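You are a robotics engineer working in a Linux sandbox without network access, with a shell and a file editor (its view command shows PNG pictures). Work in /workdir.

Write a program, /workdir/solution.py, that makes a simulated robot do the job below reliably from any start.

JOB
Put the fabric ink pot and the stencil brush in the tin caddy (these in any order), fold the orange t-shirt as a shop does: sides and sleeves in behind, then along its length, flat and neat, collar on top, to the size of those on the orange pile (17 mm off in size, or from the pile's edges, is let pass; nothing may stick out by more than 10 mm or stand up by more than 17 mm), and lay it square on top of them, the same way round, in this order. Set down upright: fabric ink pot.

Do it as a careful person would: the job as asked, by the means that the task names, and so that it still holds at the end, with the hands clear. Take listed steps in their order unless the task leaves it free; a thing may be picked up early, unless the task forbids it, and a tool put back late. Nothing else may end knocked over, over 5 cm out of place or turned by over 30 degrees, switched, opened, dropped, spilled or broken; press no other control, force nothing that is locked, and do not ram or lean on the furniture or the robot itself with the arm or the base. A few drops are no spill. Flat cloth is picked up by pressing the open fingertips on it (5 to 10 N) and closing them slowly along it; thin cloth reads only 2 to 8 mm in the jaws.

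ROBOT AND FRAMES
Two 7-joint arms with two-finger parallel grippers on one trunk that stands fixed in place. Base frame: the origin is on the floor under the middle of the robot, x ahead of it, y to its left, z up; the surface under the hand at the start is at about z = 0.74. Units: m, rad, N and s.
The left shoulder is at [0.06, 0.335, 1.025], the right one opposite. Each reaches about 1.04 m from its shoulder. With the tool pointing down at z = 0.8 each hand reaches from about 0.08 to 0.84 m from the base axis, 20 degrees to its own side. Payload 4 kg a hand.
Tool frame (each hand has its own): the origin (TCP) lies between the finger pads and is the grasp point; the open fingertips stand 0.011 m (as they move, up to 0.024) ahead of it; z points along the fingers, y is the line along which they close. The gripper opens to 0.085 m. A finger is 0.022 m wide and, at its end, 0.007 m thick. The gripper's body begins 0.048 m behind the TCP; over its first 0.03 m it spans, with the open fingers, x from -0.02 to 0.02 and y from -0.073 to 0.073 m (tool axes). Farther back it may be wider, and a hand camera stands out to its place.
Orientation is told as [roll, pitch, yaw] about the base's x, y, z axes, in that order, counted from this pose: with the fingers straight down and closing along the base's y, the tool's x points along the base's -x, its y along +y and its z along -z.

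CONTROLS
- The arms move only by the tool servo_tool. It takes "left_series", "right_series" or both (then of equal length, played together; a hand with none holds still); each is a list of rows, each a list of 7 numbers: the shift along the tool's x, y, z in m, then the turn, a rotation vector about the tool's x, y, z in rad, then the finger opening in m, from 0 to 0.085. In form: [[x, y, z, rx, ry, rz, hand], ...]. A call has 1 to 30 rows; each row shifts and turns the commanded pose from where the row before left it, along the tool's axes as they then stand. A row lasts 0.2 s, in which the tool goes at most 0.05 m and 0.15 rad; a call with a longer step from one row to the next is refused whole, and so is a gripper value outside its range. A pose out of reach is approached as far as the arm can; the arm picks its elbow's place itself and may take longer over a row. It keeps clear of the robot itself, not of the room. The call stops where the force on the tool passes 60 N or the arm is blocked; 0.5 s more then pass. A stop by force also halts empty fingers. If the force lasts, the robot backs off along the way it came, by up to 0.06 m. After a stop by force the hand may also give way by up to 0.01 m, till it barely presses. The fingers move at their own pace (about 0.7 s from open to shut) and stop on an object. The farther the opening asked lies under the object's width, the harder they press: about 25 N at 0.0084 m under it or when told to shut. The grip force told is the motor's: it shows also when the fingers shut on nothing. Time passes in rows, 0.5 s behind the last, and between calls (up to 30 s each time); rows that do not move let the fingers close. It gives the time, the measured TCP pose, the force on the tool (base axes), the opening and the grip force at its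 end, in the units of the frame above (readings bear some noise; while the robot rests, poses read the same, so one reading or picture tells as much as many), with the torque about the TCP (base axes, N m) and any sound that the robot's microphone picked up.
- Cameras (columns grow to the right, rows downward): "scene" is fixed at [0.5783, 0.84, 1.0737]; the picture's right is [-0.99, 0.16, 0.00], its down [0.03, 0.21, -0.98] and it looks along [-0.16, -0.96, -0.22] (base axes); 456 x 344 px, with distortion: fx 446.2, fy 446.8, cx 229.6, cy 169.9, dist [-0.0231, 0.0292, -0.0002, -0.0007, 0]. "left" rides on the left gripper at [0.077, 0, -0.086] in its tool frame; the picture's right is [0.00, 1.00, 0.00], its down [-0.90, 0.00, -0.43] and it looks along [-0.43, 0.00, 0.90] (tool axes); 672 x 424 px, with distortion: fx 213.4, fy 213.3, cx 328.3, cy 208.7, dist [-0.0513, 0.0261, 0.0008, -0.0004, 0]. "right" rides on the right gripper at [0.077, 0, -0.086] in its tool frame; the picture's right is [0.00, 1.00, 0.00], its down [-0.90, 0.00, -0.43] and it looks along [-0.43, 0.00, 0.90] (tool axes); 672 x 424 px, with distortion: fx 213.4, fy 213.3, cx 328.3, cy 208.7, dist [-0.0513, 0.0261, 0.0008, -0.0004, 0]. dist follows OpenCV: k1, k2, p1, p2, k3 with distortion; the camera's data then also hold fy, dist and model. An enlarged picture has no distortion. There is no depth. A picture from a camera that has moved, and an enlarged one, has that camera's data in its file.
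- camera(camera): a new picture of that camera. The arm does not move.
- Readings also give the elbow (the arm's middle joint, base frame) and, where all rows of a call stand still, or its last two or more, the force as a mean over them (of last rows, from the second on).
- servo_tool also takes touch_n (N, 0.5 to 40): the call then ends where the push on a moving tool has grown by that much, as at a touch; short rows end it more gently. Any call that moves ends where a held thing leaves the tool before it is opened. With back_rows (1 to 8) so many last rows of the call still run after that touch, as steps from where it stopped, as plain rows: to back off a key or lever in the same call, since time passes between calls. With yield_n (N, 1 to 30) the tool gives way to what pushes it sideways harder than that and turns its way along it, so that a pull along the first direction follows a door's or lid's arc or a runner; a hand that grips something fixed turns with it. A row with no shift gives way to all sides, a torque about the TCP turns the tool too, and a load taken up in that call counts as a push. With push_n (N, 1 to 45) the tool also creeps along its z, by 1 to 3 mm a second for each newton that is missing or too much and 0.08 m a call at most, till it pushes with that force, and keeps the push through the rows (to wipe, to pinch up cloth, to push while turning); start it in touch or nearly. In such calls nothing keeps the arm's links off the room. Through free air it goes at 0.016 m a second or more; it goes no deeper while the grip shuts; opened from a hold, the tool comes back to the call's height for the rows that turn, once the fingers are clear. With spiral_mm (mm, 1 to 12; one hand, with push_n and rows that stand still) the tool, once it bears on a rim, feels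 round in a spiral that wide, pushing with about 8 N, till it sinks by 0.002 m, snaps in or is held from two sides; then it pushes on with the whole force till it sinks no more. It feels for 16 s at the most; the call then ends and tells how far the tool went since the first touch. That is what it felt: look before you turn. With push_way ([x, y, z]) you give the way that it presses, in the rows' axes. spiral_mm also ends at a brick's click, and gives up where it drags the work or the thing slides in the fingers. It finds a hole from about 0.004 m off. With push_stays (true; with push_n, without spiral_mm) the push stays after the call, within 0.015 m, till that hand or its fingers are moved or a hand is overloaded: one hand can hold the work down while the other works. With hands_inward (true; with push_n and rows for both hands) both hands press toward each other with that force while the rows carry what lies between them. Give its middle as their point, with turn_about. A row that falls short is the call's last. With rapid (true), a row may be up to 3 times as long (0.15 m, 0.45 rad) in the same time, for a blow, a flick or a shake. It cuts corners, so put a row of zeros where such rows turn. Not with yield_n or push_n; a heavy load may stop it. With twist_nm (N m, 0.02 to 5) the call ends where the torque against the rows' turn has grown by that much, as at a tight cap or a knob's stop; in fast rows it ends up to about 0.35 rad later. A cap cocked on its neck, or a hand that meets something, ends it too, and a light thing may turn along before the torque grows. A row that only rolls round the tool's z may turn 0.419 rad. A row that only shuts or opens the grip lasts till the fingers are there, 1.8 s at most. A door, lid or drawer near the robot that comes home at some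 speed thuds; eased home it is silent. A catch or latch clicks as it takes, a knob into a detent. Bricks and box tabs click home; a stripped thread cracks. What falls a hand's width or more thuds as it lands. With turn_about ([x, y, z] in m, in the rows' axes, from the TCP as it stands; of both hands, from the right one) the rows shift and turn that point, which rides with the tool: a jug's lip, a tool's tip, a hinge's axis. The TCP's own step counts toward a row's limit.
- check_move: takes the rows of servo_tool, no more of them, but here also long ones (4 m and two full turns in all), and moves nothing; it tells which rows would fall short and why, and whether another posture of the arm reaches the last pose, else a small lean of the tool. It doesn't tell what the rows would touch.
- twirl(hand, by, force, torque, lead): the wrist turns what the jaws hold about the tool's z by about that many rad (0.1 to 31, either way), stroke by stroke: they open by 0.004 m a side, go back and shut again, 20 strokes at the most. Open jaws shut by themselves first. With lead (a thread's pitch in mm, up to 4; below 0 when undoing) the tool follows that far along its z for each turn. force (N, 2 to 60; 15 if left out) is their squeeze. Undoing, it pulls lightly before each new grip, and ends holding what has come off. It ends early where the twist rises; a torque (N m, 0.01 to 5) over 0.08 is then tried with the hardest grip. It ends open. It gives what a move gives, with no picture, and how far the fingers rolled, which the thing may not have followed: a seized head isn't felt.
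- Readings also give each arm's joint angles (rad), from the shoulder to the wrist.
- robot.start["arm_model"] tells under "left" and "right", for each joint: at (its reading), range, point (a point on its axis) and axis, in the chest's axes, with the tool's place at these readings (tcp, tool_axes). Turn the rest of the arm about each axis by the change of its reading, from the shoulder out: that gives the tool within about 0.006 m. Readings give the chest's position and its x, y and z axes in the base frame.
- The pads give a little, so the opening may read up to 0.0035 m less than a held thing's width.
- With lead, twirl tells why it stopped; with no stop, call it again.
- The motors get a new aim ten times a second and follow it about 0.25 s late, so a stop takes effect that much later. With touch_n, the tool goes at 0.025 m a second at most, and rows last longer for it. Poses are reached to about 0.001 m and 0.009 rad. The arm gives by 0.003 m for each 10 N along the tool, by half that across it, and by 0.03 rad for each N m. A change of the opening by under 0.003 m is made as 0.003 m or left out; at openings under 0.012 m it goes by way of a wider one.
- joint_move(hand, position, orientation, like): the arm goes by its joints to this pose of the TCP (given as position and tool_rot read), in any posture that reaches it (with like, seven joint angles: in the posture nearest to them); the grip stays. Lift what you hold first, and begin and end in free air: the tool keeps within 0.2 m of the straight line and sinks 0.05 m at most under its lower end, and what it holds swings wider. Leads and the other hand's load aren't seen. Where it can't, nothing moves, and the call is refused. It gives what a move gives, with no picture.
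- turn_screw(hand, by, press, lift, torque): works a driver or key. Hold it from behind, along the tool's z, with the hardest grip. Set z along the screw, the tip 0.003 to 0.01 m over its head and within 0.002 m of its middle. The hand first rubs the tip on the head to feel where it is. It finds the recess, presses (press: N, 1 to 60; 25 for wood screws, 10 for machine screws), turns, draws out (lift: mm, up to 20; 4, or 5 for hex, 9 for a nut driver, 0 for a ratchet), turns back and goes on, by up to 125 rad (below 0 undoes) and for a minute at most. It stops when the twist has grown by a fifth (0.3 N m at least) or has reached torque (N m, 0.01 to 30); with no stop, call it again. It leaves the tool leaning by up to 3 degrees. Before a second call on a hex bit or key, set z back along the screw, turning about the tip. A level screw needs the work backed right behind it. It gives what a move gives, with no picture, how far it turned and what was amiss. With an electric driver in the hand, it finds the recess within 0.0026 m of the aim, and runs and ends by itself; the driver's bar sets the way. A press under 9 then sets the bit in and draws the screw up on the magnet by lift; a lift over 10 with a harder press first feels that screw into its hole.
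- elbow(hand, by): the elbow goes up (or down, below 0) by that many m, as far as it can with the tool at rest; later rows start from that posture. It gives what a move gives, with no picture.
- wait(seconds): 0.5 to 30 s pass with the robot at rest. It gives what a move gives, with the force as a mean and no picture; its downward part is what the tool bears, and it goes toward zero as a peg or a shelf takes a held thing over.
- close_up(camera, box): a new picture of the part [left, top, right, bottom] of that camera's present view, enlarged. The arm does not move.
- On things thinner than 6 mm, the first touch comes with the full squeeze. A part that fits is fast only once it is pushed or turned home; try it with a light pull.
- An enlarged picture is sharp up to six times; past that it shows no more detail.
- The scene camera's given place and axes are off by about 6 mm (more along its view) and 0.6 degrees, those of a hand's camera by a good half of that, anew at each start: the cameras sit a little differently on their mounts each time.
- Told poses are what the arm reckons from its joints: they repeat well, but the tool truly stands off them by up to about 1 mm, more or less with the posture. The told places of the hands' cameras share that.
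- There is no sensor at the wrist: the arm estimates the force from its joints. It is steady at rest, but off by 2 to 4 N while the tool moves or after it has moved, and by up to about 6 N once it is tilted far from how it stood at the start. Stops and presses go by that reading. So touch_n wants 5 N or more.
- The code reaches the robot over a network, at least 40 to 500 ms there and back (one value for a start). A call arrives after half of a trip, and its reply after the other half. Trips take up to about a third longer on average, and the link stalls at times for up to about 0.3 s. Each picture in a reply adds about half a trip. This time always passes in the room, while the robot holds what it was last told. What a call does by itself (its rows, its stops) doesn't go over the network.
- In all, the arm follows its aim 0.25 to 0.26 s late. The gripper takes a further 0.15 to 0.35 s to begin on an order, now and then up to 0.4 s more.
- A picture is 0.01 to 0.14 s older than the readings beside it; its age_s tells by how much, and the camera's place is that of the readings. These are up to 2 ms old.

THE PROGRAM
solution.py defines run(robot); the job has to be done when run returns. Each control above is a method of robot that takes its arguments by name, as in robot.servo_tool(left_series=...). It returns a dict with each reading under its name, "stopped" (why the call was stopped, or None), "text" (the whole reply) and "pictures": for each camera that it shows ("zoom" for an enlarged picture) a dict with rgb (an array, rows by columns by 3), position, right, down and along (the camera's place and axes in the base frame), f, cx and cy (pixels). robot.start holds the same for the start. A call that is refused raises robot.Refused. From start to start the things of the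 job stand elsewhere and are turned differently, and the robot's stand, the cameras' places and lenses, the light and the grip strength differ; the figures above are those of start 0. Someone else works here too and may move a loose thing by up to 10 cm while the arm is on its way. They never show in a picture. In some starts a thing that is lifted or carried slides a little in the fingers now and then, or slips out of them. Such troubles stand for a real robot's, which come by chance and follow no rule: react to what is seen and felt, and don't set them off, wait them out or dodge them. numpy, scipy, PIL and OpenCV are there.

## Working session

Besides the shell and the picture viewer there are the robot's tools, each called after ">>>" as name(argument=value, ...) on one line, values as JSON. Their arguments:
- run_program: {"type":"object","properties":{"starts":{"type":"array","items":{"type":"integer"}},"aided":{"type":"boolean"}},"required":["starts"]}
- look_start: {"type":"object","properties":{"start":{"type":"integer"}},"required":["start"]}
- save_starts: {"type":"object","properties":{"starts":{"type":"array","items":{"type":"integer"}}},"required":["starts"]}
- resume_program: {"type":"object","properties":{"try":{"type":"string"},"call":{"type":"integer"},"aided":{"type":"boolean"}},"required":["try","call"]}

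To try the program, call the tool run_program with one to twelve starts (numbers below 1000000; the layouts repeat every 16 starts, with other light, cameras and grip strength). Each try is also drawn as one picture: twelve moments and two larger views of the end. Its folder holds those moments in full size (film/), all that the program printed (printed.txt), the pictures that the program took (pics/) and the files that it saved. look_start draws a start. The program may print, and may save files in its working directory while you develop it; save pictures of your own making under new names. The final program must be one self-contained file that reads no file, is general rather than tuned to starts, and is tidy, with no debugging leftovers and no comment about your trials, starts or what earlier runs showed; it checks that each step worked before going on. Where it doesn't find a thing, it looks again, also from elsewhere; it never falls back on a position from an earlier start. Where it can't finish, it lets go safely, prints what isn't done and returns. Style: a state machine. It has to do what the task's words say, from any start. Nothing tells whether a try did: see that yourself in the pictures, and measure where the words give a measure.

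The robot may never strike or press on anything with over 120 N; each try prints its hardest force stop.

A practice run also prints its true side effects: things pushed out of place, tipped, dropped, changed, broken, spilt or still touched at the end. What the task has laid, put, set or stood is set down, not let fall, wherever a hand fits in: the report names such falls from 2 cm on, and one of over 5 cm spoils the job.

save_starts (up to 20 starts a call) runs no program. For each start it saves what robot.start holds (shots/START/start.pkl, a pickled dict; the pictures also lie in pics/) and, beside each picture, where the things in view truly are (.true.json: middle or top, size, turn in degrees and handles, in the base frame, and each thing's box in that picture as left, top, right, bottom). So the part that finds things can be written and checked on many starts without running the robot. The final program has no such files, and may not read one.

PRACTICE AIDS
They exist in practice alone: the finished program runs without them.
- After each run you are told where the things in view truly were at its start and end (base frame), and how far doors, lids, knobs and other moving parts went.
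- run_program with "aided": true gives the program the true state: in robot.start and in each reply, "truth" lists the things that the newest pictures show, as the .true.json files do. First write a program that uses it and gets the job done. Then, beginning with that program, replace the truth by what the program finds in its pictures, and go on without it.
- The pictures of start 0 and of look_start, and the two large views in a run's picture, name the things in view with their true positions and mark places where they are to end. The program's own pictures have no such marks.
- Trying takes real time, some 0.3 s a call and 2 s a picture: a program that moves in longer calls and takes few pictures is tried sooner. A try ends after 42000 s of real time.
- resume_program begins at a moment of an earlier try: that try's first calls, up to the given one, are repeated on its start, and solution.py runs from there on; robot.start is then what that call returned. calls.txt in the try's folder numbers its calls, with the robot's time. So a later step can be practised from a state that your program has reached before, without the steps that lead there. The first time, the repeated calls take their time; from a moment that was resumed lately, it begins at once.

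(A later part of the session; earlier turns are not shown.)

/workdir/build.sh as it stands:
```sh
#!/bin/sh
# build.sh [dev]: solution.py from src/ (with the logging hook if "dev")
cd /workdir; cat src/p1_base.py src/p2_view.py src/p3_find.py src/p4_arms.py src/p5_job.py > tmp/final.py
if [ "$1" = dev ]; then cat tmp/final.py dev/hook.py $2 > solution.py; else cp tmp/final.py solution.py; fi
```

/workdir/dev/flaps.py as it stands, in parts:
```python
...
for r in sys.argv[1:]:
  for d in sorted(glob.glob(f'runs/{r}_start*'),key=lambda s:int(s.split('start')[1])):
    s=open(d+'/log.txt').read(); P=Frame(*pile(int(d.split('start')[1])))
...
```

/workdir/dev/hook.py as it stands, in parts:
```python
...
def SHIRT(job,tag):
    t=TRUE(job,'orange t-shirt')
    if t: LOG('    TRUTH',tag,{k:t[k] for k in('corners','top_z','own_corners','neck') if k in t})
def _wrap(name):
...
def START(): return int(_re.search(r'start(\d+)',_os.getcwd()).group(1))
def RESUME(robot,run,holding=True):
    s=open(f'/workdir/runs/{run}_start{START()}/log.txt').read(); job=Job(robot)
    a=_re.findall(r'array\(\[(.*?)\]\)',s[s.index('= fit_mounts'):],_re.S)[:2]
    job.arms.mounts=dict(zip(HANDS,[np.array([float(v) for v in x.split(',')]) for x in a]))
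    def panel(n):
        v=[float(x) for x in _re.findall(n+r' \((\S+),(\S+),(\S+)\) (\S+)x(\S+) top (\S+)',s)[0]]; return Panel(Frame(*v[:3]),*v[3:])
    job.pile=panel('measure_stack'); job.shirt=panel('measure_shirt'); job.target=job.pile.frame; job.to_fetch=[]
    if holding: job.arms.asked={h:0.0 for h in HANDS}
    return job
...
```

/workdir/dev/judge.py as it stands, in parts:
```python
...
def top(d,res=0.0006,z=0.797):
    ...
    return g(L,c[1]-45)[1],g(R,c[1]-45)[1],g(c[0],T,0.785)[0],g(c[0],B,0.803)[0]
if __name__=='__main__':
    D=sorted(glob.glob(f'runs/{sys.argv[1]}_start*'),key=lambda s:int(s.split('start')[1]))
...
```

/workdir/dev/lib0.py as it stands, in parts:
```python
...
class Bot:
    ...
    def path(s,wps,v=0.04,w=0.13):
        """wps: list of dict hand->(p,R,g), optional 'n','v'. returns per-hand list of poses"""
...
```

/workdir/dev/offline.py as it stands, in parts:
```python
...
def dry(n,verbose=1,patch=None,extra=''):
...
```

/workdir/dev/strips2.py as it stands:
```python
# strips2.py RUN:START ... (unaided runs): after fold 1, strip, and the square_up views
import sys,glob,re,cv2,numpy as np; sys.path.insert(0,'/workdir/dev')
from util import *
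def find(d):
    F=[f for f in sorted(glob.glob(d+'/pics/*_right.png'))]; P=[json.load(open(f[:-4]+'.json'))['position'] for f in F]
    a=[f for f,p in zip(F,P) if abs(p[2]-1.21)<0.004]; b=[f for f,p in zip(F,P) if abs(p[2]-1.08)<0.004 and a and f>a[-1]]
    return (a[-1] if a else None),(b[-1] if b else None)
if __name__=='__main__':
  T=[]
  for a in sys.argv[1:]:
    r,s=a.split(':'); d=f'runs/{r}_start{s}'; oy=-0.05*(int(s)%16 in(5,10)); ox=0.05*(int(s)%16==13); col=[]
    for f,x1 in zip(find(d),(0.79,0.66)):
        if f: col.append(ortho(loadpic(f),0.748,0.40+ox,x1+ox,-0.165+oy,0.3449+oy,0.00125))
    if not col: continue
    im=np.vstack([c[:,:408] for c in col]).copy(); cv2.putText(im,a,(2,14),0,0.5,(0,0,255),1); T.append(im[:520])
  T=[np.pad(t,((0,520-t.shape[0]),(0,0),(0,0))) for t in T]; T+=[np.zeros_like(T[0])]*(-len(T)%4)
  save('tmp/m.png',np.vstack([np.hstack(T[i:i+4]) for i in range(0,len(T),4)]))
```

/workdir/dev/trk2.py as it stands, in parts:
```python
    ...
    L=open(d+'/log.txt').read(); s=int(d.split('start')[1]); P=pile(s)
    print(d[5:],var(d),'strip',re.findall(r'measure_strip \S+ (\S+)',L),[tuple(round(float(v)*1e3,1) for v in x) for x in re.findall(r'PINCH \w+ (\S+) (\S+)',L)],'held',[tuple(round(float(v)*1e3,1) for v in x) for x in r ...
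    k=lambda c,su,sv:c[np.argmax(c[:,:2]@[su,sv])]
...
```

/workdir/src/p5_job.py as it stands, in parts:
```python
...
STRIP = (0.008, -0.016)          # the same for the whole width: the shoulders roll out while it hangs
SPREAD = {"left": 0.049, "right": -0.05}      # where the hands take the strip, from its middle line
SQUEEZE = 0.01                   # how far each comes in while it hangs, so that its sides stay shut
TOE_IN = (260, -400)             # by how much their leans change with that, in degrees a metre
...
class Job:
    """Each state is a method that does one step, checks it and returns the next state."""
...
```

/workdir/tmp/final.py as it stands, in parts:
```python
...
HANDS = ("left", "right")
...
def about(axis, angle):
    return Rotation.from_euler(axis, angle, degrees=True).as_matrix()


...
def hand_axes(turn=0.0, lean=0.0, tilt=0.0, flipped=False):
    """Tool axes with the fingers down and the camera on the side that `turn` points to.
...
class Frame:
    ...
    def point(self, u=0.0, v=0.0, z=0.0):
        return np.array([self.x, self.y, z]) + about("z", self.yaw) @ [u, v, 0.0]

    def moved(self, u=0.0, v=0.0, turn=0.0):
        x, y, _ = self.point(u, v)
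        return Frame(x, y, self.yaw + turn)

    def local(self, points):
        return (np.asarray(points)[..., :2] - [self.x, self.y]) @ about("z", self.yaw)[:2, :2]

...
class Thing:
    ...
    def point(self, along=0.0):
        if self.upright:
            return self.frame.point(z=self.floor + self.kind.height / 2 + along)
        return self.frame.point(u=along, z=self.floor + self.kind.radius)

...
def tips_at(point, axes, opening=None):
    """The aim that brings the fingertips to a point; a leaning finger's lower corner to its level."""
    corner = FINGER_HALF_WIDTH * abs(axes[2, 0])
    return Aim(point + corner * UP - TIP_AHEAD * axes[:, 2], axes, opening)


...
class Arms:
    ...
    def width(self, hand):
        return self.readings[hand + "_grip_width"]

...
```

View /workdir/tmp/m.png

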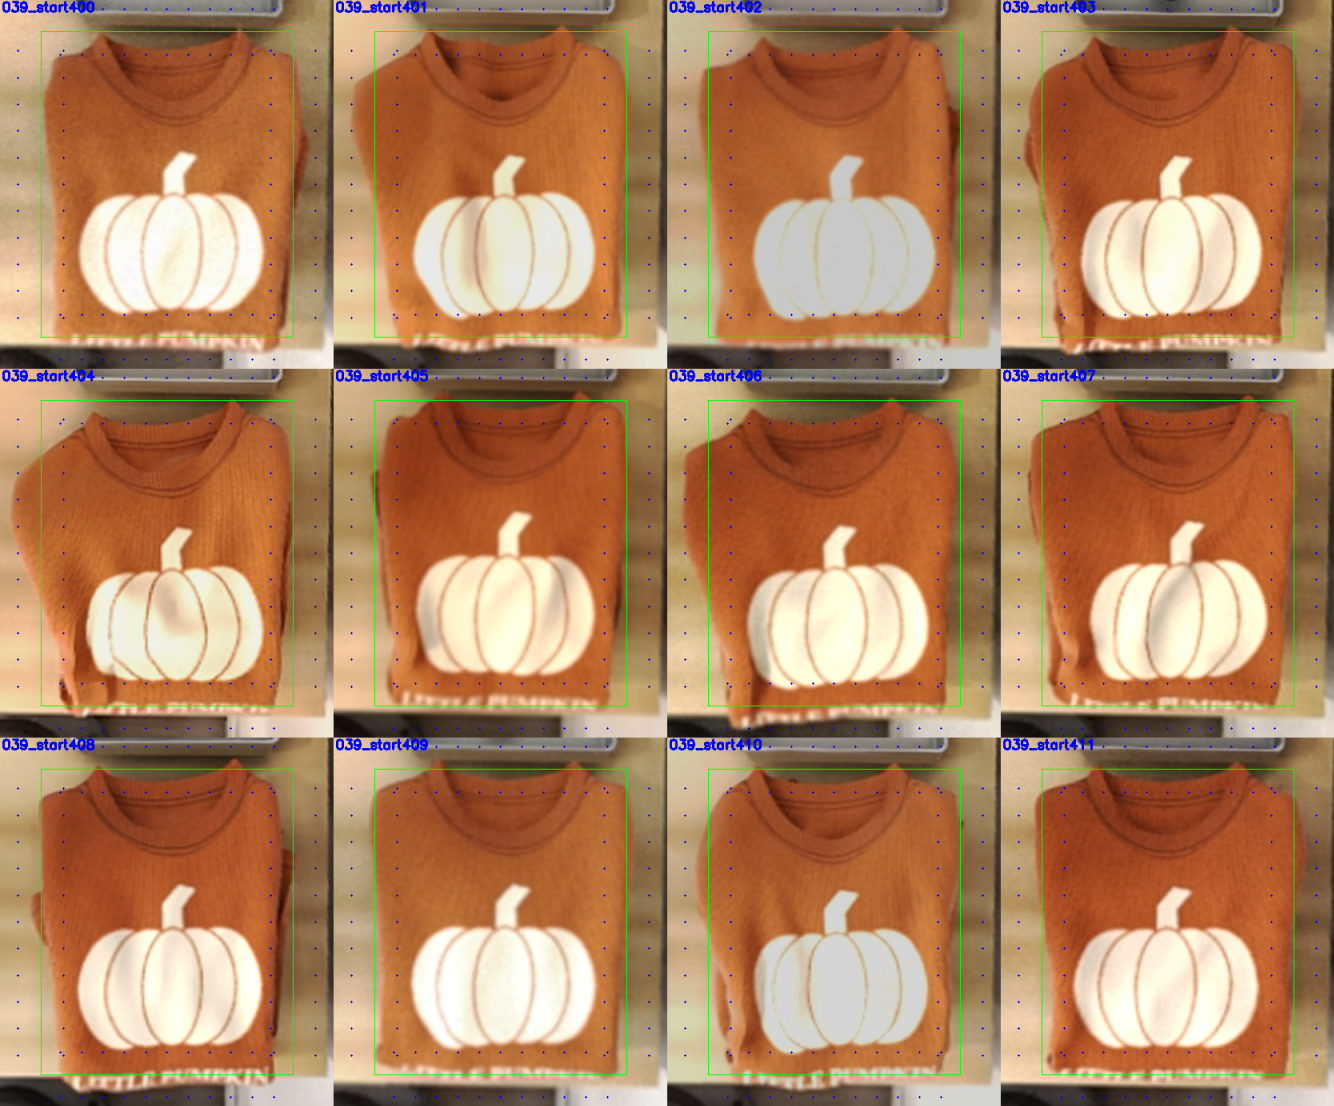

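```bash
cd /workdir && cat > dev/x18.py <<'E'

# factorial over the middle hold and the strip's shape
NAMES='inboard lowpress upright shoulder hem bow opening'.split()
def DESIGN(n):
    g=[1,1,0,1,1,1,0,0,0,1,0]; i=n%12
    row=[0]*11 if i==11 else g[-i:]+g[:-i] if i else g
    if n//12%2: row=[1-x for x in row]
    cols=[[0,1,2,3,4,5,6],[2,9,5,0,7,10,3]][n//24%2]
    return {k:row[c] for k,c in zip(NAMES,cols)}
V=DESIGN(11)
def APPLY(v):
    global V,FIRST_FOLD,STRIP,MIDDLE_PINCH
    V=v
    FIRST_FOLD=(0.005-0.005*V['hem'],-0.008-0.007*V['shoulder']); STRIP=(0.008-0.011*V['hem'],-0.016-0.012*V['shoulder'])
    MIDDLE_PINCH=0.068+0.012*V['opening']
def middle_hold(frame,z,tilt=0.0,squeeze=0.0,upright=0.0,leans=None,opening=None,**more):
    share=max(0.0,squeeze/SQUEEZE); sp=dict(SPREAD); base=np.array([43.,9.])
    if V['inboard'] and squeeze>=0: sp={'left':0.040,'right':-0.042}; squeeze=0.0; base=np.array([45.,6.])
    places={h:frame.point(v=v-squeeze*np.sign(v),z=z) for h,v in sp.items()}
    if leans is None: leans=base-upright/7*(7+8*V['upright'])+squeeze*np.array(TOE_IN)
    bow=12*V['bow']*share
    return {**{h:tips_at(places[h],hand_axes(frame.yaw-90+b,lean,tilt),opening) for h,lean,b in zip(HANDS,leans,(bow,-bow))},**more}
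_pinch=Job.pinch
def _pinch2(s,hold,height,opening,reads,force):
    if force==10 and V['lowpress']: height=0.0
    return _pinch(s,hold,height,opening,reads,force)
Job.pinch=_pinch2
_tp=Job.turn_onto_pile
def _t2(s):
    s.target=s.target.moved(u=0.004*V['opening']); r=_tp(s)
    if 'LOG' in globals(): LOG('    HELD',s.arms.width('left'),s.arms.width('right'))
    return r
_t2.__name__='turn_onto_pile'; Job.turn_onto_pile=_t2
#RUN
def run(robot):
    APPLY(DESIGN(START())); LOG('VAR',V)
    Job(robot).run()
E
cat > tmp/t.py <<'E'
import sys; sys.path.insert(0,'dev')
from offline import dry
x=open('dev/x18.py').read().split('#RUN')[0]
for v in sys.argv[1:]:
    for n in (5,13):
        print('==',v,n); dry(n,1,extra=x+f"\nAPPLY(dict(zip(NAMES,map(int,'{v}'))))\n")
E
python3 tmp/t.py 1110010 0010010 1000000 | grep -v '^  \(survey\|locate\|appr\|take\|carry\|set_\|check_c\|pinch_first\)'
```

```text
== 1110010 5
  draw_onto_pile t=211 arm=0.133 grip=0.019 | l [ 1.   1.2 -0.6  0.7  1.4  0.9 -1.7] r [-0.   0.7 -0.1  1.4  0.5  1.1 -0.4]
  turn_onto_pile t=217 arm=0.136 armgrip=0.067 grip=0.010 rq6=0.144 | l [ 0.6  1.1 -0.8  1.4  1.7  0.2 -0.6] r [-0.3  0.4  0.   2.3  0.1  0.1 -1.4]
  release        t=220 rq6=0.144 | l [ 0.5  1.2 -0.9  1.4  1.3  0.3 -0.2] r [ 0.2  0.5  0.4  2.2  0.5  0.3 -1.9]
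layout 5 t=229 ['r90/15', 'r47/15']
== 1110010 13
  draw_onto_pile t=243 arm=0.137 grip=0.019 | l [ 0.9  1.1 -0.6  0.9  1.4  0.8 -1.8] r [ 0.1  0.8 -0.1  1.1  0.5  1.3 -0.5]
  turn_onto_pile t=250 arm=0.146 armgrip=0.067 grip=0.010 | l [ 0.4  1.2 -0.8  1.4  1.6  0.2 -0.4] r [-0.   0.5  0.1  2.2  0.1  0.2 -1.6]
layout 13 t=262 ['r90/15', 'l-17/15', 'r-25/15']
== 0010010 5
  draw_onto_pile t=210 arm=0.134 | l [ 1.   1.1 -0.6  0.8  1.3  0.9 -1.7] r [-0.   0.6 -0.1  1.4  0.5  1.1 -0.5]
  turn_onto_pile t=217 arm=0.137 armgrip=0.069 grip=0.009 rq6=0.122 | l [ 0.6  1.1 -0.8  1.4  1.6  0.3 -0.5] r [-0.2  0.4  0.1  2.3  0.2  0.1 -1.5]
  release        t=219 rq6=0.122 | l [ 0.5  1.2 -0.9  1.4  1.3  0.3 -0.2] r [ 0.2  0.5  0.4  2.2  0.4  0.3 -1.9]
layout 5 t=229 ['r90/15', 'r47/15']
== 0010010 13
  draw_onto_pile t=243 arm=0.141 | l [ 0.8  1.1 -0.6  0.9  1.4  0.8 -1.7] r [ 0.1  0.8 -0.1  1.2  0.5  1.2 -0.5]
  turn_onto_pile t=249 arm=0.146 armgrip=0.069 grip=0.009 | l [ 0.4  1.1 -0.8  1.4  1.5  0.3 -0.3] r [ 0.   0.5  0.2  2.2  0.2  0.2 -1.7]
layout 13 t=262 ['r90/15', 'l-17/15', 'r-25/15']
== 1000000 5
  pinch_middle   t=201 grip=0.020 | l [ 0.6  0.8 -0.7  1.8  1.4  1.1 -2.1] r [ 0.3  0.8 -0.4  1.3  0.3  1.1 -0.7]
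  pinch_middle   t=203 grip=0.020 | l [ 0.7  1.  -0.6  1.8  1.6  1.  -2.4] r [ 0.3  0.9 -0.3  1.4  0.3  0.9 -0.7]
  pinch_middle   t=206 grip=0.020 | l [ 0.7  1.  -0.6  1.8  1.6  1.  -2.4] r [ 0.3  0.9 -0.3  1.4  0.3  0.9 -0.7]
  draw_onto_pile t=212 arm=0.141 grip=0.019 | l [ 1.   1.2 -0.7  0.7  1.5  0.9 -1.7] r [-0.1  0.7 -0.2  1.4  0.5  1.2 -0.5]
  turn_onto_pile t=217 arm=0.151 grip=0.018 rq6=0.143 | l [ 0.5  1.2 -0.9  1.4  1.7  0.3 -0.6] r [-0.3  0.4  0.   2.3  0.1  0.1 -1.3]
  release        t=220 rq6=0.143 | l [ 0.5  1.2 -0.9  1.4  1.4  0.4 -0.2] r [ 0.2  0.5  0.4  2.2  0.4  0.3 -1.9]
layout 5 t=230 ['r90/15', 'r47/15']
== 1000000 13
  pinch_middle   t=234 grip=0.020 | l [ 0.5  0.8 -0.7  1.8  1.5  1.  -2.1] r [ 0.4  0.9 -0.3  1.   0.3  1.3 -0.6]
  pinch_middle   t=236 grip=0.020 | l [ 0.5  1.  -0.6  1.8  1.7  1.  -2.3] r [ 0.4  1.1 -0.3  1.1  0.3  1.1 -0.7]
  pinch_middle   t=239 grip=0.020 | l [ 0.5  1.  -0.6  1.8  1.7  1.  -2.3] r [ 0.4  1.1 -0.3  1.1  0.3  1.1 -0.7]
  draw_onto_pile t=244 arm=0.155 grip=0.019 | l [ 0.8  1.1 -0.7  0.9  1.5  0.9 -1.8] r [ 0.   0.8 -0.1  1.1  0.5  1.3 -0.5]
  turn_onto_pile t=250 grip=0.018 | l [ 0.4  1.2 -0.9  1.4  1.6  0.3 -0.4] r [-0.   0.5  0.1  2.2  0.1  0.2 -1.6]
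layout 13 t=263 ['r90/15', 'l-17/15', 'r-25/15']
```

```bash
cd /workdir && python3 - <<'E'
s=open('dev/x18.py').read()
s=s.replace("leans=base-upright/7*(7+8*V['upright'])+","leans=base-upright-8*V['upright']*min(1,upright/6)**3+")
s=s.replace("hand_axes(frame.yaw-90+b,lean,tilt)","about('z',frame.yaw-90)@about('x',tilt)@hand_axes(b,lean)")
open('dev/x18.py','w').write(s)
E
python3 tmp/t.py 1110010 0010010 | grep -v '^  \(survey\|locate\|appr\|take\|carry\|set_\|check_c\|pinch_first\|pinch_mid\)'
python3 - <<'E'
import numpy as np
exec(open('/workdir/dev/x18.py').read().split('V=DESIGN')[0])
X=np.array([list(DESIGN(n).values()) for n in range(600,624)])*2-1; print(X[:12].T@X[:12]); print(X[:12].sum(0))
E
```

```text
== 1110010 5
  draw_onto_pile t=211 arm=0.138 grip=0.019 | l [ 1.   1.2 -0.6  0.7  1.4  0.9 -1.7] r [-0.   0.7 -0.1  1.4  0.5  1.1 -0.4]
  turn_onto_pile t=217 arm=0.139 grip=0.017 rq6=0.143 | l [ 0.6  1.1 -0.8  1.4  1.7  0.3 -0.6] r [-0.3  0.4  0.   2.3  0.   0.1 -1.3]
  release        t=220 rq6=0.143 | l [ 0.5  1.2 -0.9  1.4  1.3  0.3 -0.2] r [ 0.2  0.5  0.4  2.2  0.4  0.3 -1.8]
layout 5 t=229 ['r90/15', 'r47/15']
== 1110010 13
  draw_onto_pile t=243 arm=0.145 grip=0.019 | l [ 0.9  1.1 -0.6  0.9  1.4  0.8 -1.8] r [ 0.1  0.8 -0.1  1.1  0.5  1.3 -0.5]
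  turn_onto_pile t=250 arm=0.142 grip=0.017 | l [ 0.4  1.2 -0.8  1.4  1.6  0.2 -0.4] r [-0.   0.5  0.1  2.2  0.1  0.2 -1.5]
layout 13 t=262 ['r90/15', 'l-17/15', 'r-25/15']
== 0010010 5
  draw_onto_pile t=210 arm=0.139 | l [ 1.   1.1 -0.6  0.8  1.3  0.9 -1.7] r [-0.   0.6 -0.1  1.4  0.5  1.1 -0.5]
  turn_onto_pile t=217 arm=0.139 grip=0.018 rq6=0.121 | l [ 0.6  1.1 -0.8  1.4  1.6  0.3 -0.5] r [-0.1  0.4  0.2  2.3  0.1  0.1 -1.4]
  release        t=219 rq6=0.121 | l [ 0.5  1.2 -0.9  1.4  1.3  0.3 -0.2] r [ 0.2  0.5  0.5  2.2  0.4  0.3 -1.8]
layout 5 t=229 ['r90/15', 'r47/15']
== 0010010 13
  draw_onto_pile t=243 arm=0.148 | l [ 0.8  1.1 -0.6  0.9  1.4  0.8 -1.7] r [ 0.1  0.8 -0.1  1.2  0.5  1.2 -0.5]
  turn_onto_pile t=249 arm=0.142 grip=0.018 | l [ 0.4  1.1 -0.9  1.4  1.5  0.3 -0.3] r [ 0.1  0.5  0.2  2.2  0.2  0.2 -1.6]
layout 13 t=262 ['r90/15', 'l-17/15', 'r-25/15']
[[12  0  0  0  0  0  0]
 [ 0 12  0  0  0  0  0]
 [ 0  0 12  0  0  0  0]
 [ 0  0  0 12  0  0  0]
 [ 0  0  0  0 12  0  0]
 [ 0  0  0  0  0 12  0]
 [ 0  0  0  0  0  0 12]]
[0 0 0 0 0 0 0]
```

```bash
cd /workdir && ./build.sh dev dev/x18.py && python3 -c "import ast;ast.parse(open('solution.py').read())"
```

```text
(no output)
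```

>>> run_program(starts=[600,601,602,603,604,605,606,607,608,609,610,611], aided=true)

```text
start 600: the program ran to its end; ended at 273 s after 113 calls; force stops 0; side effects: none; picture: runs/041_start600/film.png
truly, at the start (base frame, m): fabric ink pot middle [0.526, -0.217, 0.766], turned -81.0 degrees; tin caddy top [0.735, -0.365, 0.743], turned -90.0 degrees; stencil brush middle [0.608, 0.306, 0.752], turned 137.0 degrees; orange t-shirt middle [0.646, -0.005, 0.742], its own corners (two of the hem, then the upper outer ends) [[0.415, 0.162, 0.742], [0.415, -0.171, 0.742], [0.761, -0.257, 0.743], [0.761, 0.247, 0.743]], the middle of its top edge [0.849, -0.005, 0.742], 100% lying open; folded orange t-shirt middle [0.53, -0.359, 0.771], turned -90.0 degrees; folded orange t-shirt middle [0.529, -0.368, 0.75], turned -93.0 degrees; tin caddy middle [0.735, -0.365, 0.755], turned -90.0 degrees; checked napkin middle [0.607, 0.469, 0.76], its own corners [[0.706, 0.527, 0.741], [0.652, 0.406, 0.741], [0.652, 0.416, 0.756], [0.493, 0.545, 0.741]], 28% lying open
truly, at the end (base frame, m): fabric ink pot middle [0.761, -0.403, 0.77], turned -171.0 degrees; tin caddy top [0.735, -0.365, 0.743], turned -90.0 degrees; stencil brush middle [0.734, -0.332, 0.756], turned -51.0 degrees; orange t-shirt middle [0.514, -0.365, 0.796], its own corners (two of the hem, then the upper outer ends) [[0.597, -0.319, 0.786], [0.587, -0.419, 0.789], [0.57, -0.313, 0.805], [0.557, -0.425, 0.803]], the middle of its top edge [0.629, -0.37, 0.783], 28% lying open; folded orange t-shirt middle [0.53, -0.359, 0.771], turned -90.0 degrees; folded orange t-shirt middle [0.529, -0.368, 0.75], turned -93.0 degrees; tin caddy middle [0.735, -0.365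, 0.755], turned -90.0 degrees; checked napkin middle [0.607, 0.469, 0.76], its own corners [[0.706, 0.527, 0.741], [0.652, 0.406, 0.741], [0.652, 0.416, 0.756], [0.493, 0.545, 0.741]], 28% lying open
The job is done.

start 601: the program ran to its end; ended at 269 s after 113 calls; force stops 0; side effects: none; picture: runs/041_start601/film.png
truly, at the start (base frame, m): fabric ink pot middle [0.559, -0.206, 0.766], turned -86.0 degrees; tin caddy top [0.735, -0.365, 0.743], turned -90.0 degrees; stencil brush middle [0.61, 0.287, 0.752], turned -83.0 degrees; orange t-shirt middle [0.646, -0.005, 0.742], its own corners (two of the hem, then the upper outer ends) [[0.415, 0.161, 0.742], [0.415, -0.172, 0.742], [0.761, -0.258, 0.743], [0.761, 0.247, 0.743]], the middle of its top edge [0.849, -0.005, 0.742], 100% lying open; folded orange t-shirt middle [0.536, -0.36, 0.771], turned -89.0 degrees; folded orange t-shirt middle [0.535, -0.368, 0.75], turned -91.0 degrees; tin caddy middle [0.735, -0.365, 0.755], turned -90.0 degrees
truly, at the end (base frame, m): fabric ink pot middle [0.753, -0.4, 0.77], turned -179.0 degrees; tin caddy top [0.735, -0.365, 0.743], turned -90.0 degrees; stencil brush middle [0.738, -0.33, 0.756], turned -49.0 degrees; orange t-shirt middle [0.523, -0.366, 0.796], its own corners (two of the hem, then the upper outer ends) [[0.609, -0.311, 0.787], [0.598, -0.408, 0.791], [0.592, -0.334, 0.804], [0.574, -0.387, 0.793]], the middle of its top edge [0.641, -0.368, 0.783], 29% lying open; folded orange t-shirt middle [0.536, -0.36, 0.771], turned -89.0 degrees; folded orange t-shirt middle [0.535, -0.368, 0.75], turned -91.0 degrees; tin caddy middle [0.735, -0.365, 0.755], turned -90.0 degrees
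The job is done.

start 602: the program ran to its end; ended at 288 s after 105 calls; force stops 0; side effects: none; picture: runs/041_start602/film.png
truly, at the start (base frame, m): fabric ink pot middle [0.493, -0.27, 0.766], turned -91.0 degrees; tin caddy top [0.735, -0.415, 0.743], turned -90.0 degrees; stencil brush middle [0.478, 0.168, 0.787], turned -58.0 degrees; orange t-shirt middle [0.646, -0.055, 0.742], its own corners (two of the hem, then the upper outer ends) [[0.415, 0.111, 0.742], [0.415, -0.222, 0.742], [0.761, -0.308, 0.743], [0.761, 0.197, 0.743]], the middle of its top edge [0.849, -0.055, 0.742], 100% lying open; folded orange t-shirt middle [0.536, -0.41, 0.771], turned -89.0 degrees; folded orange t-shirt middle [0.535, -0.418, 0.75], turned -91.0 degrees; tin caddy middle [0.735, -0.415, 0.755], turned -90.0 degrees
truly, at the end (base frame, m): fabric ink pot middle [0.754, -0.449, 0.77], turned 177.0 degrees; tin caddy top [0.735, -0.415, 0.743], turned -90.0 degrees; stencil brush middle [0.759, -0.377, 0.791], turned -108.0 degrees; orange t-shirt middle [0.529, -0.417, 0.797], its own corners (two of the hem, then the upper outer ends) [[0.615, -0.381, 0.786], [0.593, -0.439, 0.786], [0.611, -0.386, 0.798], [0.579, -0.467, 0.802]], the middle of its top edge [0.645, -0.413, 0.783], 27% lying open; folded orange t-shirt middle [0.536, -0.41, 0.771], turned -89.0 degrees; folded orange t-shirt middle [0.535, -0.418, 0.75], turned -91.0 degrees; tin caddy middle [0.735, -0.415, 0.755], turned -90.0 degrees
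The job is done.

start 603: the program ran to its end; ended at 265 s after 102 calls; force stops 0; side effects: none; picture: runs/041_start603/film.png
truly, at the start (base frame, m): fabric ink pot middle [0.54, -0.206, 0.766], turned -71.0 degrees; tin caddy top [0.735, -0.365, 0.743], turned -90.0 degrees; stencil brush middle [0.565, 0.238, 0.787], turned -105.0 degrees; orange t-shirt middle [0.646, -0.005, 0.742], its own corners (two of the hem, then the upper outer ends) [[0.415, 0.161, 0.742], [0.415, -0.172, 0.742], [0.761, -0.258, 0.743], [0.761, 0.247, 0.743]], the middle of its top edge [0.849, -0.005, 0.742], 100% lying open; folded orange t-shirt middle [0.536, -0.36, 0.771], turned -89.0 degrees; folded orange t-shirt middle [0.535, -0.368, 0.75], turned -91.0 degrees; tin caddy middle [0.735, -0.365, 0.755], turned -90.0 degrees; checked napkin middle [0.607, 0.469, 0.76], its own corners [[0.706, 0.527, 0.741], [0.653, 0.406, 0.741], [0.652, 0.416, 0.756], [0.493, 0.545, 0.741]], 28% lying open
truly, at the end (base frame, m): fabric ink pot middle [0.756, -0.397, 0.77], turned -161.0 degrees; tin caddy top [0.735, -0.365, 0.743], turned -90.0 degrees; stencil brush middle [0.759, -0.327, 0.791], turned -153.0 degrees; orange t-shirt middle [0.521, -0.356, 0.794], its own corners (two of the hem, then the upper outer ends) [[0.583, -0.275, 0.784], [0.592, -0.37, 0.794], [0.585, -0.308, 0.795], [0.585, -0.386, 0.792]], the middle of its top edge [0.643, -0.35, 0.783], 29% lying open; folded orange t-shirt middle [0.536, -0.36, 0.771], turned -89.0 degrees; folded orange t-shirt middle [0.535, -0.368, 0.75], turned -91.0 degrees; tin caddy middle [0.735, -0.365, 0.755], turned -90.0 degrees
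The job is done.

start 604: the program ran to its end; ended at 280 s after 113 calls; force stops 0; side effects: none; picture: runs/041_start604/film.png
truly, at the start (base frame, m): fabric ink pot middle [0.56, -0.204, 0.766], turned -90.0 degrees; tin caddy top [0.735, -0.365, 0.743], turned -90.0 degrees; stencil brush middle [0.536, 0.324, 0.752], turned -72.0 degrees; orange t-shirt middle [0.646, -0.005, 0.742], its own corners (two of the hem, then the upper outer ends) [[0.415, 0.161, 0.742], [0.415, -0.172, 0.742], [0.761, -0.258, 0.743], [0.761, 0.247, 0.743]], the middle of its top edge [0.849, -0.005, 0.742], 100% lying open; folded orange t-shirt middle [0.536, -0.36, 0.771], turned -89.0 degrees; folded orange t-shirt middle [0.535, -0.368, 0.75], turned -91.0 degrees; checked napkin middle [0.607, 0.469, 0.76], its own corners [[0.706, 0.527, 0.741], [0.653, 0.406, 0.741], [0.652, 0.416, 0.756], [0.493, 0.545, 0.741]], 28% lying open; tin caddy middle [0.735, -0.365, 0.755], turned -90.0 degrees
truly, at the end (base frame, m): fabric ink pot middle [0.756, -0.402, 0.77], turned 174.0 degrees; tin caddy top [0.735, -0.365, 0.743], turned -90.0 degrees; stencil brush middle [0.742, -0.326, 0.756], turned -51.0 degrees; orange t-shirt middle [0.522, -0.361, 0.795], its own corners (two of the hem, then the upper outer ends) [[0.592, -0.303, 0.785], [0.608, -0.409, 0.786], [0.597, -0.32, 0.799], [0.576, -0.4, 0.792]], the middle of its top edge [0.644, -0.357, 0.783], 29% lying open; folded orange t-shirt middle [0.536, -0.36, 0.771], turned -89.0 degrees; folded orange t-shirt middle [0.535, -0.368, 0.75], turned -91.0 degrees; tin caddy middle [0.735, -0.365, 0.755], turned -90.0 degrees
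The job is done.

start 605: the program ran to its end; ended at 317 s after 113 calls; force stops 0; side effects: none; picture: runs/041_start605/film.png
truly, at the start (base frame, m): fabric ink pot middle [0.578, -0.208, 0.766], turned -85.0 degrees; tin caddy top [0.785, -0.365, 0.743], turned -90.0 degrees; stencil brush middle [0.535, 0.265, 0.752], turned -17.0 degrees; orange t-shirt middle [0.696, -0.005, 0.742], its own corners (two of the hem, then the upper outer ends) [[0.465, 0.161, 0.742], [0.465, -0.172, 0.742], [0.811, -0.258, 0.743], [0.811, 0.247, 0.743]], the middle of its top edge [0.899, -0.005, 0.742], 100% lying open; folded orange t-shirt middle [0.586, -0.36, 0.771], turned -89.0 degrees; folded orange t-shirt middle [0.585, -0.368, 0.75], turned -91.0 degrees; tin caddy middle [0.785, -0.365, 0.755], turned -90.0 degrees; checked napkin middle [0.657, 0.469, 0.76], its own corners [[0.756, 0.527, 0.741], [0.703, 0.406, 0.741], [0.702, 0.416, 0.756], [0.543, 0.545, 0.741]], 28% lying open
truly, at the end (base frame, m): fabric ink pot middle [0.804, -0.402, 0.77], turned -180.0 degrees; tin caddy top [0.785, -0.365, 0.743], turned -90.0 degrees; stencil brush middle [0.787, -0.33, 0.756], turned 129.0 degrees; orange t-shirt middle [0.566, -0.367, 0.796], its own corners (two of the hem, then the upper outer ends) [[0.655, -0.295, 0.788], [0.621, -0.408, 0.799], [0.636, -0.324, 0.804], [0.596, -0.391, 0.787]], the middle of its top edge [0.68, -0.368, 0.789], 28% lying open; folded orange t-shirt middle [0.586, -0.36, 0.771], turned -89.0 degrees; folded orange t-shirt middle [0.585, -0.368, 0.75], turned -91.0 degrees; tin caddy middle [0.785, -0.365, 0.755], turned -90.0 degrees; checked napkin middle [0.657, 0.469, 0.76], its own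 corners [[0.756, 0.527, 0.741], [0.703, 0.406, 0.741], [0.702, 0.416, 0.756], [0.543, 0.545, 0.741]], 28% lying open
The job is done.

start 606: the program ran to its end; ended at 318 s after 116 calls; force stops 0; side effects: none; picture: runs/041_start606/film.png
truly, at the start (base frame, m): fabric ink pot middle [0.481, -0.212, 0.766], turned -94.0 degrees; tin caddy top [0.735, -0.365, 0.743], turned -90.0 degrees; stencil brush middle [0.523, 0.214, 0.752], turned 153.0 degrees; orange t-shirt middle [0.646, -0.005, 0.742], its own corners (two of the hem, then the upper outer ends) [[0.415, 0.162, 0.742], [0.415, -0.171, 0.742], [0.761, -0.257, 0.743], [0.761, 0.247, 0.743]], the middle of its top edge [0.849, -0.005, 0.742], 100% lying open; folded orange t-shirt middle [0.536, -0.36, 0.771], turned -89.0 degrees; folded orange t-shirt middle [0.535, -0.368, 0.75], turned -91.0 degrees; tin caddy middle [0.735, -0.365, 0.755], turned -90.0 degrees; checked napkin middle [0.607, 0.469, 0.76], its own corners [[0.706, 0.527, 0.741], [0.652, 0.406, 0.741], [0.652, 0.416, 0.756], [0.493, 0.545, 0.741]], 28% lying open
truly, at the end (base frame, m): fabric ink pot middle [0.76, -0.403, 0.77], turned 176.0 degrees; tin caddy top [0.735, -0.365, 0.743], turned -90.0 degrees; stencil brush middle [0.733, -0.332, 0.756], turned 129.0 degrees; orange t-shirt middle [0.521, -0.362, 0.796], its own corners (two of the hem, then the upper outer ends) [[0.596, -0.318, 0.783], [0.594, -0.403, 0.785], [0.583, -0.303, 0.801], [0.581, -0.412, 0.798]], the middle of its top edge [0.641, -0.365, 0.783], 28% lying open; folded orange t-shirt middle [0.536, -0.36, 0.771], turned -89.0 degrees; folded orange t-shirt middle [0.535, -0.368, 0.75], turned -91.0 degrees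; tin caddy middle [0.735, -0.365, 0.755], turned -90.0 degrees
The job is done.

start 607: the program ran to its end; ended at 288 s after 119 calls; force stops 0; side effects: none; picture: runs/041_start607/film.png
truly, at the start (base frame, m): fabric ink pot middle [0.513, -0.206, 0.766], turned -102.0 degrees; tin caddy top [0.735, -0.365, 0.743], turned -90.0 degrees; stencil brush middle [0.615, 0.241, 0.752], turned -26.0 degrees; orange t-shirt middle [0.646, -0.005, 0.742], its own corners (two of the hem, then the upper outer ends) [[0.415, 0.161, 0.742], [0.415, -0.172, 0.742], [0.761, -0.258, 0.743], [0.761, 0.247, 0.743]], the middle of its top edge [0.849, -0.005, 0.742], 100% lying open; folded orange t-shirt middle [0.536, -0.36, 0.771], turned -89.0 degrees; folded orange t-shirt middle [0.535, -0.368, 0.75], turned -91.0 degrees; tin caddy middle [0.735, -0.365, 0.755], turned -90.0 degrees
truly, at the end (base frame, m): fabric ink pot middle [0.761, -0.405, 0.77], turned 166.0 degrees; tin caddy top [0.735, -0.365, 0.743], turned -90.0 degrees; stencil brush middle [0.738, -0.332, 0.756], turned 128.0 degrees; orange t-shirt middle [0.521, -0.364, 0.797], its own corners (two of the hem, then the upper outer ends) [[0.6, -0.335, 0.785], [0.588, -0.405, 0.786], [0.597, -0.324, 0.804], [0.568, -0.42, 0.798]], the middle of its top edge [0.639, -0.36, 0.783], 27% lying open; folded orange t-shirt middle [0.536, -0.36, 0.771], turned -89.0 degrees; folded orange t-shirt middle [0.535, -0.368, 0.75], turned -91.0 degrees; tin caddy middle [0.735, -0.365, 0.755], turned -90.0 degrees
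The job is done.

start 608: the program ran to its end; ended at 291 s after 115 calls; force stops 0; side effects: none; picture: runs/041_start608/film.png
truly, at the start (base frame, m): fabric ink pot middle [0.51, -0.214, 0.766], turned -98.0 degrees; tin caddy top [0.735, -0.365, 0.743], turned -90.0 degrees; stencil brush middle [0.545, 0.254, 0.787], turned -113.0 degrees; orange t-shirt middle [0.646, -0.005, 0.742], its own corners (two of the hem, then the upper outer ends) [[0.415, 0.162, 0.742], [0.415, -0.171, 0.742], [0.761, -0.257, 0.743], [0.761, 0.247, 0.743]], the middle of its top edge [0.849, -0.005, 0.742], 100% lying open; folded orange t-shirt middle [0.536, -0.36, 0.771], turned -89.0 degrees; folded orange t-shirt middle [0.535, -0.368, 0.75], turned -91.0 degrees; tin caddy middle [0.735, -0.365, 0.755], turned -90.0 degrees
truly, at the end (base frame, m): fabric ink pot middle [0.75, -0.396, 0.77], turned 59.0 degrees; tin caddy top [0.735, -0.365, 0.743], turned -90.0 degrees; stencil brush middle [0.759, -0.326, 0.791], turned -166.0 degrees; orange t-shirt middle [0.521, -0.361, 0.795], its own corners (two of the hem, then the upper outer ends) [[0.598, -0.307, 0.784], [0.608, -0.409, 0.788], [0.584, -0.312, 0.8], [0.578, -0.402, 0.802]], the middle of its top edge [0.639, -0.363, 0.783], 29% lying open; folded orange t-shirt middle [0.536, -0.36, 0.771], turned -89.0 degrees; folded orange t-shirt middle [0.535, -0.368, 0.75], turned -91.0 degrees; tin caddy middle [0.735, -0.365, 0.755], turned -90.0 degrees; checked napkin middle [0.607, 0.469, 0.76], its own corners [[0.706, 0.527, 0.741], [0.652, 0.406, 0.741], [0.652, 0.416, 0.756], [0.493, 0.545, 0.741]], 28% lying open
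The job is done.

start 609: the program ran to its end; ended at 286 s after 96 calls; force stops 0; side effects: none; picture: runs/041_start609/film.png
truly, at the start (base frame, m): fabric ink pot middle [0.573, -0.209, 0.766], turned -89.0 degrees; tin caddy top [0.735, -0.365, 0.743], turned -90.0 degrees; stencil brush middle [0.595, 0.273, 0.787], turned -57.0 degrees; orange t-shirt middle [0.646, -0.005, 0.742], its own corners (two of the hem, then the upper outer ends) [[0.415, 0.161, 0.742], [0.415, -0.172, 0.742], [0.761, -0.258, 0.743], [0.761, 0.247, 0.743]], the middle of its top edge [0.849, -0.005, 0.742], 100% lying open; folded orange t-shirt middle [0.536, -0.36, 0.771], turned -89.0 degrees; folded orange t-shirt middle [0.535, -0.368, 0.75], turned -91.0 degrees; tin caddy middle [0.735, -0.365, 0.755], turned -90.0 degrees; checked napkin middle [0.607, 0.469, 0.76], its own corners [[0.706, 0.527, 0.741], [0.653, 0.406, 0.741], [0.652, 0.416, 0.756], [0.493, 0.545, 0.741]], 28% lying open
truly, at the end (base frame, m): fabric ink pot middle [0.755, -0.398, 0.77], turned 179.0 degrees; tin caddy top [0.735, -0.365, 0.743], turned -90.0 degrees; stencil brush middle [0.758, -0.328, 0.791], turned -106.0 degrees; orange t-shirt middle [0.519, -0.363, 0.796], its own corners (two of the hem, then the upper outer ends) [[0.596, -0.288, 0.785], [0.608, -0.406, 0.786], [0.577, -0.309, 0.802], [0.568, -0.398, 0.789]], the middle of its top edge [0.638, -0.365, 0.783], 28% lying open; folded orange t-shirt middle [0.536, -0.36, 0.771], turned -89.0 degrees; folded orange t-shirt middle [0.535, -0.368, 0.75], turned -91.0 degrees; tin caddy middle [0.735, -0.365, 0.755], turned -90.0 degrees
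The job is done.

start 610: the program ran to its end; ended at 278 s after 100 calls; force stops 0; side effects: none; picture: runs/041_start610/film.png
truly, at the start (base frame, m): fabric ink pot middle [0.564, -0.206, 0.766], turned -87.0 degrees; tin caddy top [0.735, -0.365, 0.743], turned -90.0 degrees; stencil brush middle [0.5, 0.181, 0.787], turned -96.0 degrees; orange t-shirt middle [0.646, -0.005, 0.742], its own corners (two of the hem, then the upper outer ends) [[0.415, 0.162, 0.742], [0.415, -0.171, 0.742], [0.761, -0.257, 0.743], [0.761, 0.247, 0.743]], the middle of its top edge [0.849, -0.005, 0.742], 100% lying open; folded orange t-shirt middle [0.536, -0.36, 0.771], turned -89.0 degrees; folded orange t-shirt middle [0.535, -0.368, 0.75], turned -91.0 degrees; checked napkin middle [0.607, 0.469, 0.76], its own corners [[0.706, 0.527, 0.741], [0.652, 0.406, 0.741], [0.652, 0.416, 0.756], [0.493, 0.545, 0.741]], 28% lying open; tin caddy middle [0.735, -0.365, 0.755], turned -90.0 degrees
truly, at the end (base frame, m): fabric ink pot middle [0.753, -0.395, 0.77], turned -179.0 degrees; tin caddy top [0.735, -0.365, 0.743], turned -90.0 degrees; stencil brush middle [0.759, -0.326, 0.791], turned -146.0 degrees; orange t-shirt middle [0.523, -0.359, 0.795], its own corners (two of the hem, then the upper outer ends) [[0.612, -0.284, 0.789], [0.604, -0.416, 0.789], [0.586, -0.321, 0.802], [0.561, -0.401, 0.792]], the middle of its top edge [0.639, -0.353, 0.783], 30% lying open; folded orange t-shirt middle [0.536, -0.36, 0.771], turned -89.0 degrees; folded orange t-shirt middle [0.535, -0.368, 0.75], turned -91.0 degrees; tin caddy middle [0.735, -0.365, 0.755], turned -90.0 degrees
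inspect: the t-shirt stands out over the pile
Not done: lay it square on the pile.

start 611: the program ran to its end; ended at 290 s after 116 calls; force stops 0; side effects: none; picture: runs/041_start611/film.png
truly, at the start (base frame, m): fabric ink pot middle [0.559, -0.208, 0.766], turned -77.0 degrees; tin caddy top [0.735, -0.365, 0.743], turned -90.0 degrees; stencil brush middle [0.562, 0.296, 0.752], turned 133.0 degrees; orange t-shirt middle [0.646, -0.005, 0.742], its own corners (two of the hem, then the upper outer ends) [[0.415, 0.161, 0.742], [0.415, -0.172, 0.742], [0.761, -0.258, 0.743], [0.761, 0.247, 0.743]], the middle of its top edge [0.849, -0.005, 0.742], 100% lying open; folded orange t-shirt middle [0.536, -0.36, 0.771], turned -89.0 degrees; folded orange t-shirt middle [0.535, -0.368, 0.75], turned -91.0 degrees; checked napkin middle [0.607, 0.469, 0.76], its own corners [[0.706, 0.527, 0.741], [0.653, 0.406, 0.741], [0.652, 0.416, 0.756], [0.493, 0.545, 0.741]], 28% lying open; tin caddy middle [0.735, -0.365, 0.755], turned -90.0 degrees
truly, at the end (base frame, m): fabric ink pot middle [0.759, -0.401, 0.77], turned -168.0 degrees; tin caddy top [0.735, -0.365, 0.743], turned -90.0 degrees; stencil brush middle [0.735, -0.332, 0.756], turned 128.0 degrees; orange t-shirt middle [0.523, -0.357, 0.796], its own corners (two of the hem, then the upper outer ends) [[0.593, -0.3, 0.792], [0.611, -0.408, 0.786], [0.587, -0.315, 0.796], [0.576, -0.386, 0.791]], the middle of its top edge [0.646, -0.358, 0.783], 29% lying open; folded orange t-shirt middle [0.536, -0.36, 0.771], turned -89.0 degrees; folded orange t-shirt middle [0.535, -0.368, 0.75], turned -91.0 degrees; tin caddy middle [0.735, -0.365, 0.755], turned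 -90.0 degrees; checked napkin middle [0.607, 0.469, 0.76], its own corners [[0.706, 0.527, 0.741], [0.653, 0.406, 0.741], [0.652, 0.416, 0.756], [0.493, 0.545, 0.741]], 28% lying open
The job is done.
```

```bash
cd /workdir && cat > dev/fact.py <<'E'
# fact.py RUN... : responses per try + main effects (dev builds that log VAR {...})
import sys,glob,re,ast; sys.path.insert(0,'/workdir/dev')
from judge import *
from strips2 import find
def resp(d):
    if os.path.exists(d+'/resp.pkl'): return pickle.load(open(d+'/resp.pkl','rb'))
    s=open(d+'/log.txt').read(); var=ast.literal_eval(re.findall(r'VAR (\{.*\})',s)[0]); im,o,v,P=top(d); u,w=o.T
    t=ast.literal_eval(re.findall(r'TRUTH inspect (\{.*\})',s)[-1]); c=P.local(np.array(t['own_corners']))*1e3; n=P.local(np.array(t['neck']))*1e3
    st=[float(x) for x in re.findall(r'measure_strip \S+ (\S+)x(\S+)',s)[-1]]; held=[float(x)*1e3 for x in re.findall(r'HELD (\S+) (\S+)',s)[-1]]
    near=u<-85
    r=dict(W=np.ptp(w),L=w.max(),R=-w.min(),nL=w[near].max(),nR=-w[near].min(),far=u.max(),near=-u.min(),top=(t['top_z']-0.8)*1e3,neck=np.ravel(n)[1],hemL=c[0,1],hemR=-c[1,1],slR=c[2,1],slL=-c[3,1],strip=st[1]*1e3,hL=held[0],hR=held[1])
    pickle.dump((var,r),open(d+'/resp.pkl','wb')); return var,r
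if __name__=='__main__':
    X=[];Y=[]
    runs=[a for a in sys.argv[1:] if a[0]!='-']
    for k,r in enumerate(runs):
        for d in sorted(glob.glob(f'runs/{r}_start*'),key=lambda s:int(s.split('start')[1])):
            try: var,y=resp(d)
            except Exception as e: print(d,'ERR',repr(e)[:70]); continue
            if not X: print(' '*24+''.join('%6s'%k for k in y))
            X.append(list(var.values())); Y.append(list(y.values()))
            if k==len(runs)-1 and '-q' not in sys.argv: print('%-13s %-10s'%(d[5:],''.join(map(str,var.values())))+''.join('%6.0f'%x if i<14 else '%6.1f'%x for i,x in enumerate(y.values())))
    X=np.array(X,float); Y=np.array(Y); keep=X.std(0)>0; names=[n for n,k in zip(var,keep) if k]; A=np.c_[np.ones(len(X)),X[:,keep]]; B=np.linalg.lstsq(A,Y,rcond=None)[0]
    for n,b in zip(['base']+names,B): print('%-24s'%n+''.join('%6.1f'%x for x in b))
    sd=np.sqrt(((Y-A@B)**2).sum(0)/max(1,len(Y)-A.shape[1])); print('%-24s'%'resid sd'+''.join('%6.1f'%x for x in sd)); print('%-24s'%'se of effect'+''.join('%6.1f'%x for x in sd*2/np.sqrt(len(Y))))
    print('%-24s'%'mean'+''.join('%6.1f'%x for x in Y.mean(0)))
E
python3 dev/fact.py 041; python3 dev/judge.py 041 >/dev/null; python3 -c "
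import cv2; im=cv2.imread('tmp/m.png'); cv2.imwrite('tmp/m.png',cv2.resize(im,None,fx=0.8,fy=0.8,interpolation=cv2.INTER_AREA))"
```

```text
                             W     L     R    nL    nR   far  near   top  neck  hemL  hemR   slR   slL strip    hL    hR
041_start600  0111001      196    91   105    79    91   111   115    16   -11    40    60    46    66   174   7.3   8.1
041_start601  1010010      198    91   107    73    92   116   116    16   -10    48    49    25    28   181   5.9   6.7
041_start602  1011101      189    87   103    79    85   119   110    17    -5    28    30    23    58   165   7.1   8.1
041_start603  0000101      192   102    90    75    86   123   112    24     8    84    11    51    27   171   7.9   7.2
041_start604  1110100      194    99    95    72    86   120   114    17     1    56    50    39    41   173   7.3   6.9
041_start605  0110011      197    90   107    81    92   107   121    18   -10    64    49    35    31   181   7.3   7.6
041_start606  0101110      190    93    97    78    84   117   113    20    -7    41    44    56    53   163   6.1   6.5
041_start607  0011110      184    84    99    70    87   119   117    21    -2    24    46    35    61   171   6.3   6.7
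041_start608  1101000      191    97    94    80    84   115   115    21    -5    52    50    47    43   171   6.4   6.8
041_start609  1100111      195    99    96    77    88   115   116    19    -7    71    47    50    39   171   7.6   7.2
041_start610  1001011      204   104   100    83    89   115   113    16     5    75    57    38    41   175   7.2   8.0
041_start611  0000000      199   100    99    81    85   121   113    22     0    59    49    44    27   171   6.5   6.7
base                     197.6 101.1  96.6  78.6  85.9 121.1 113.4  22.8   2.3  67.6  40.2  46.3  22.4 173.6   6.6   6.6
inboard                    2.3   2.7  -0.4   0.2  -0.2   0.3  -1.1  -2.5   0.2   2.8   4.2  -7.5  -2.5   0.6   0.0   0.1
lowpress                  -0.4   0.2  -0.6   0.7  -0.0  -4.3   2.4  -0.8  -5.8   1.1   9.7   9.6   5.2  -0.2   0.2  -0.0
upright                   -2.0  -8.7   6.7  -3.3   2.5  -2.2   1.8  -2.8  -5.2 -20.4   4.1 -14.0   9.1   3.8  -0.1   0.3
shoulder                  -3.7  -4.3   0.6   1.7  -1.5  -1.0  -1.3  -0.8  -1.2 -20.4   5.3   0.1  21.6  -4.8  -0.3   0.3
hem                       -6.8  -1.5  -5.3  -4.5  -2.6   4.6  -1.9   1.5   3.2  -5.6 -14.3   3.1   6.9  -6.5   0.3  -0.2
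bow                        0.9  -2.5   3.4  -0.5   2.6  -3.5   2.8  -1.2  -3.1   0.5   6.9  -1.7  -1.4   2.9  -0.4  -0.2
opening                    2.9   1.3   1.6   3.1   2.2  -2.9  -0.5  -1.2   0.5  13.6  -5.8  -0.5   1.8   1.5   1.0   1.0
resid sd                   4.2   4.9   3.3   3.4   1.6   1.1   2.1   2.1   6.4  12.0  11.6   4.7   6.5   3.1   0.4   0.2
se of effect               2.4   2.8   1.9   1.9   0.9   0.6   1.2   1.2   3.7   6.9   6.7   2.7   3.8   1.8   0.2   0.1
mean                     194.2  94.7  99.5  77.3  87.4 116.6 114.6  18.9  -3.4  53.4  45.2  40.8  42.7 172.2   6.9   7.2
```

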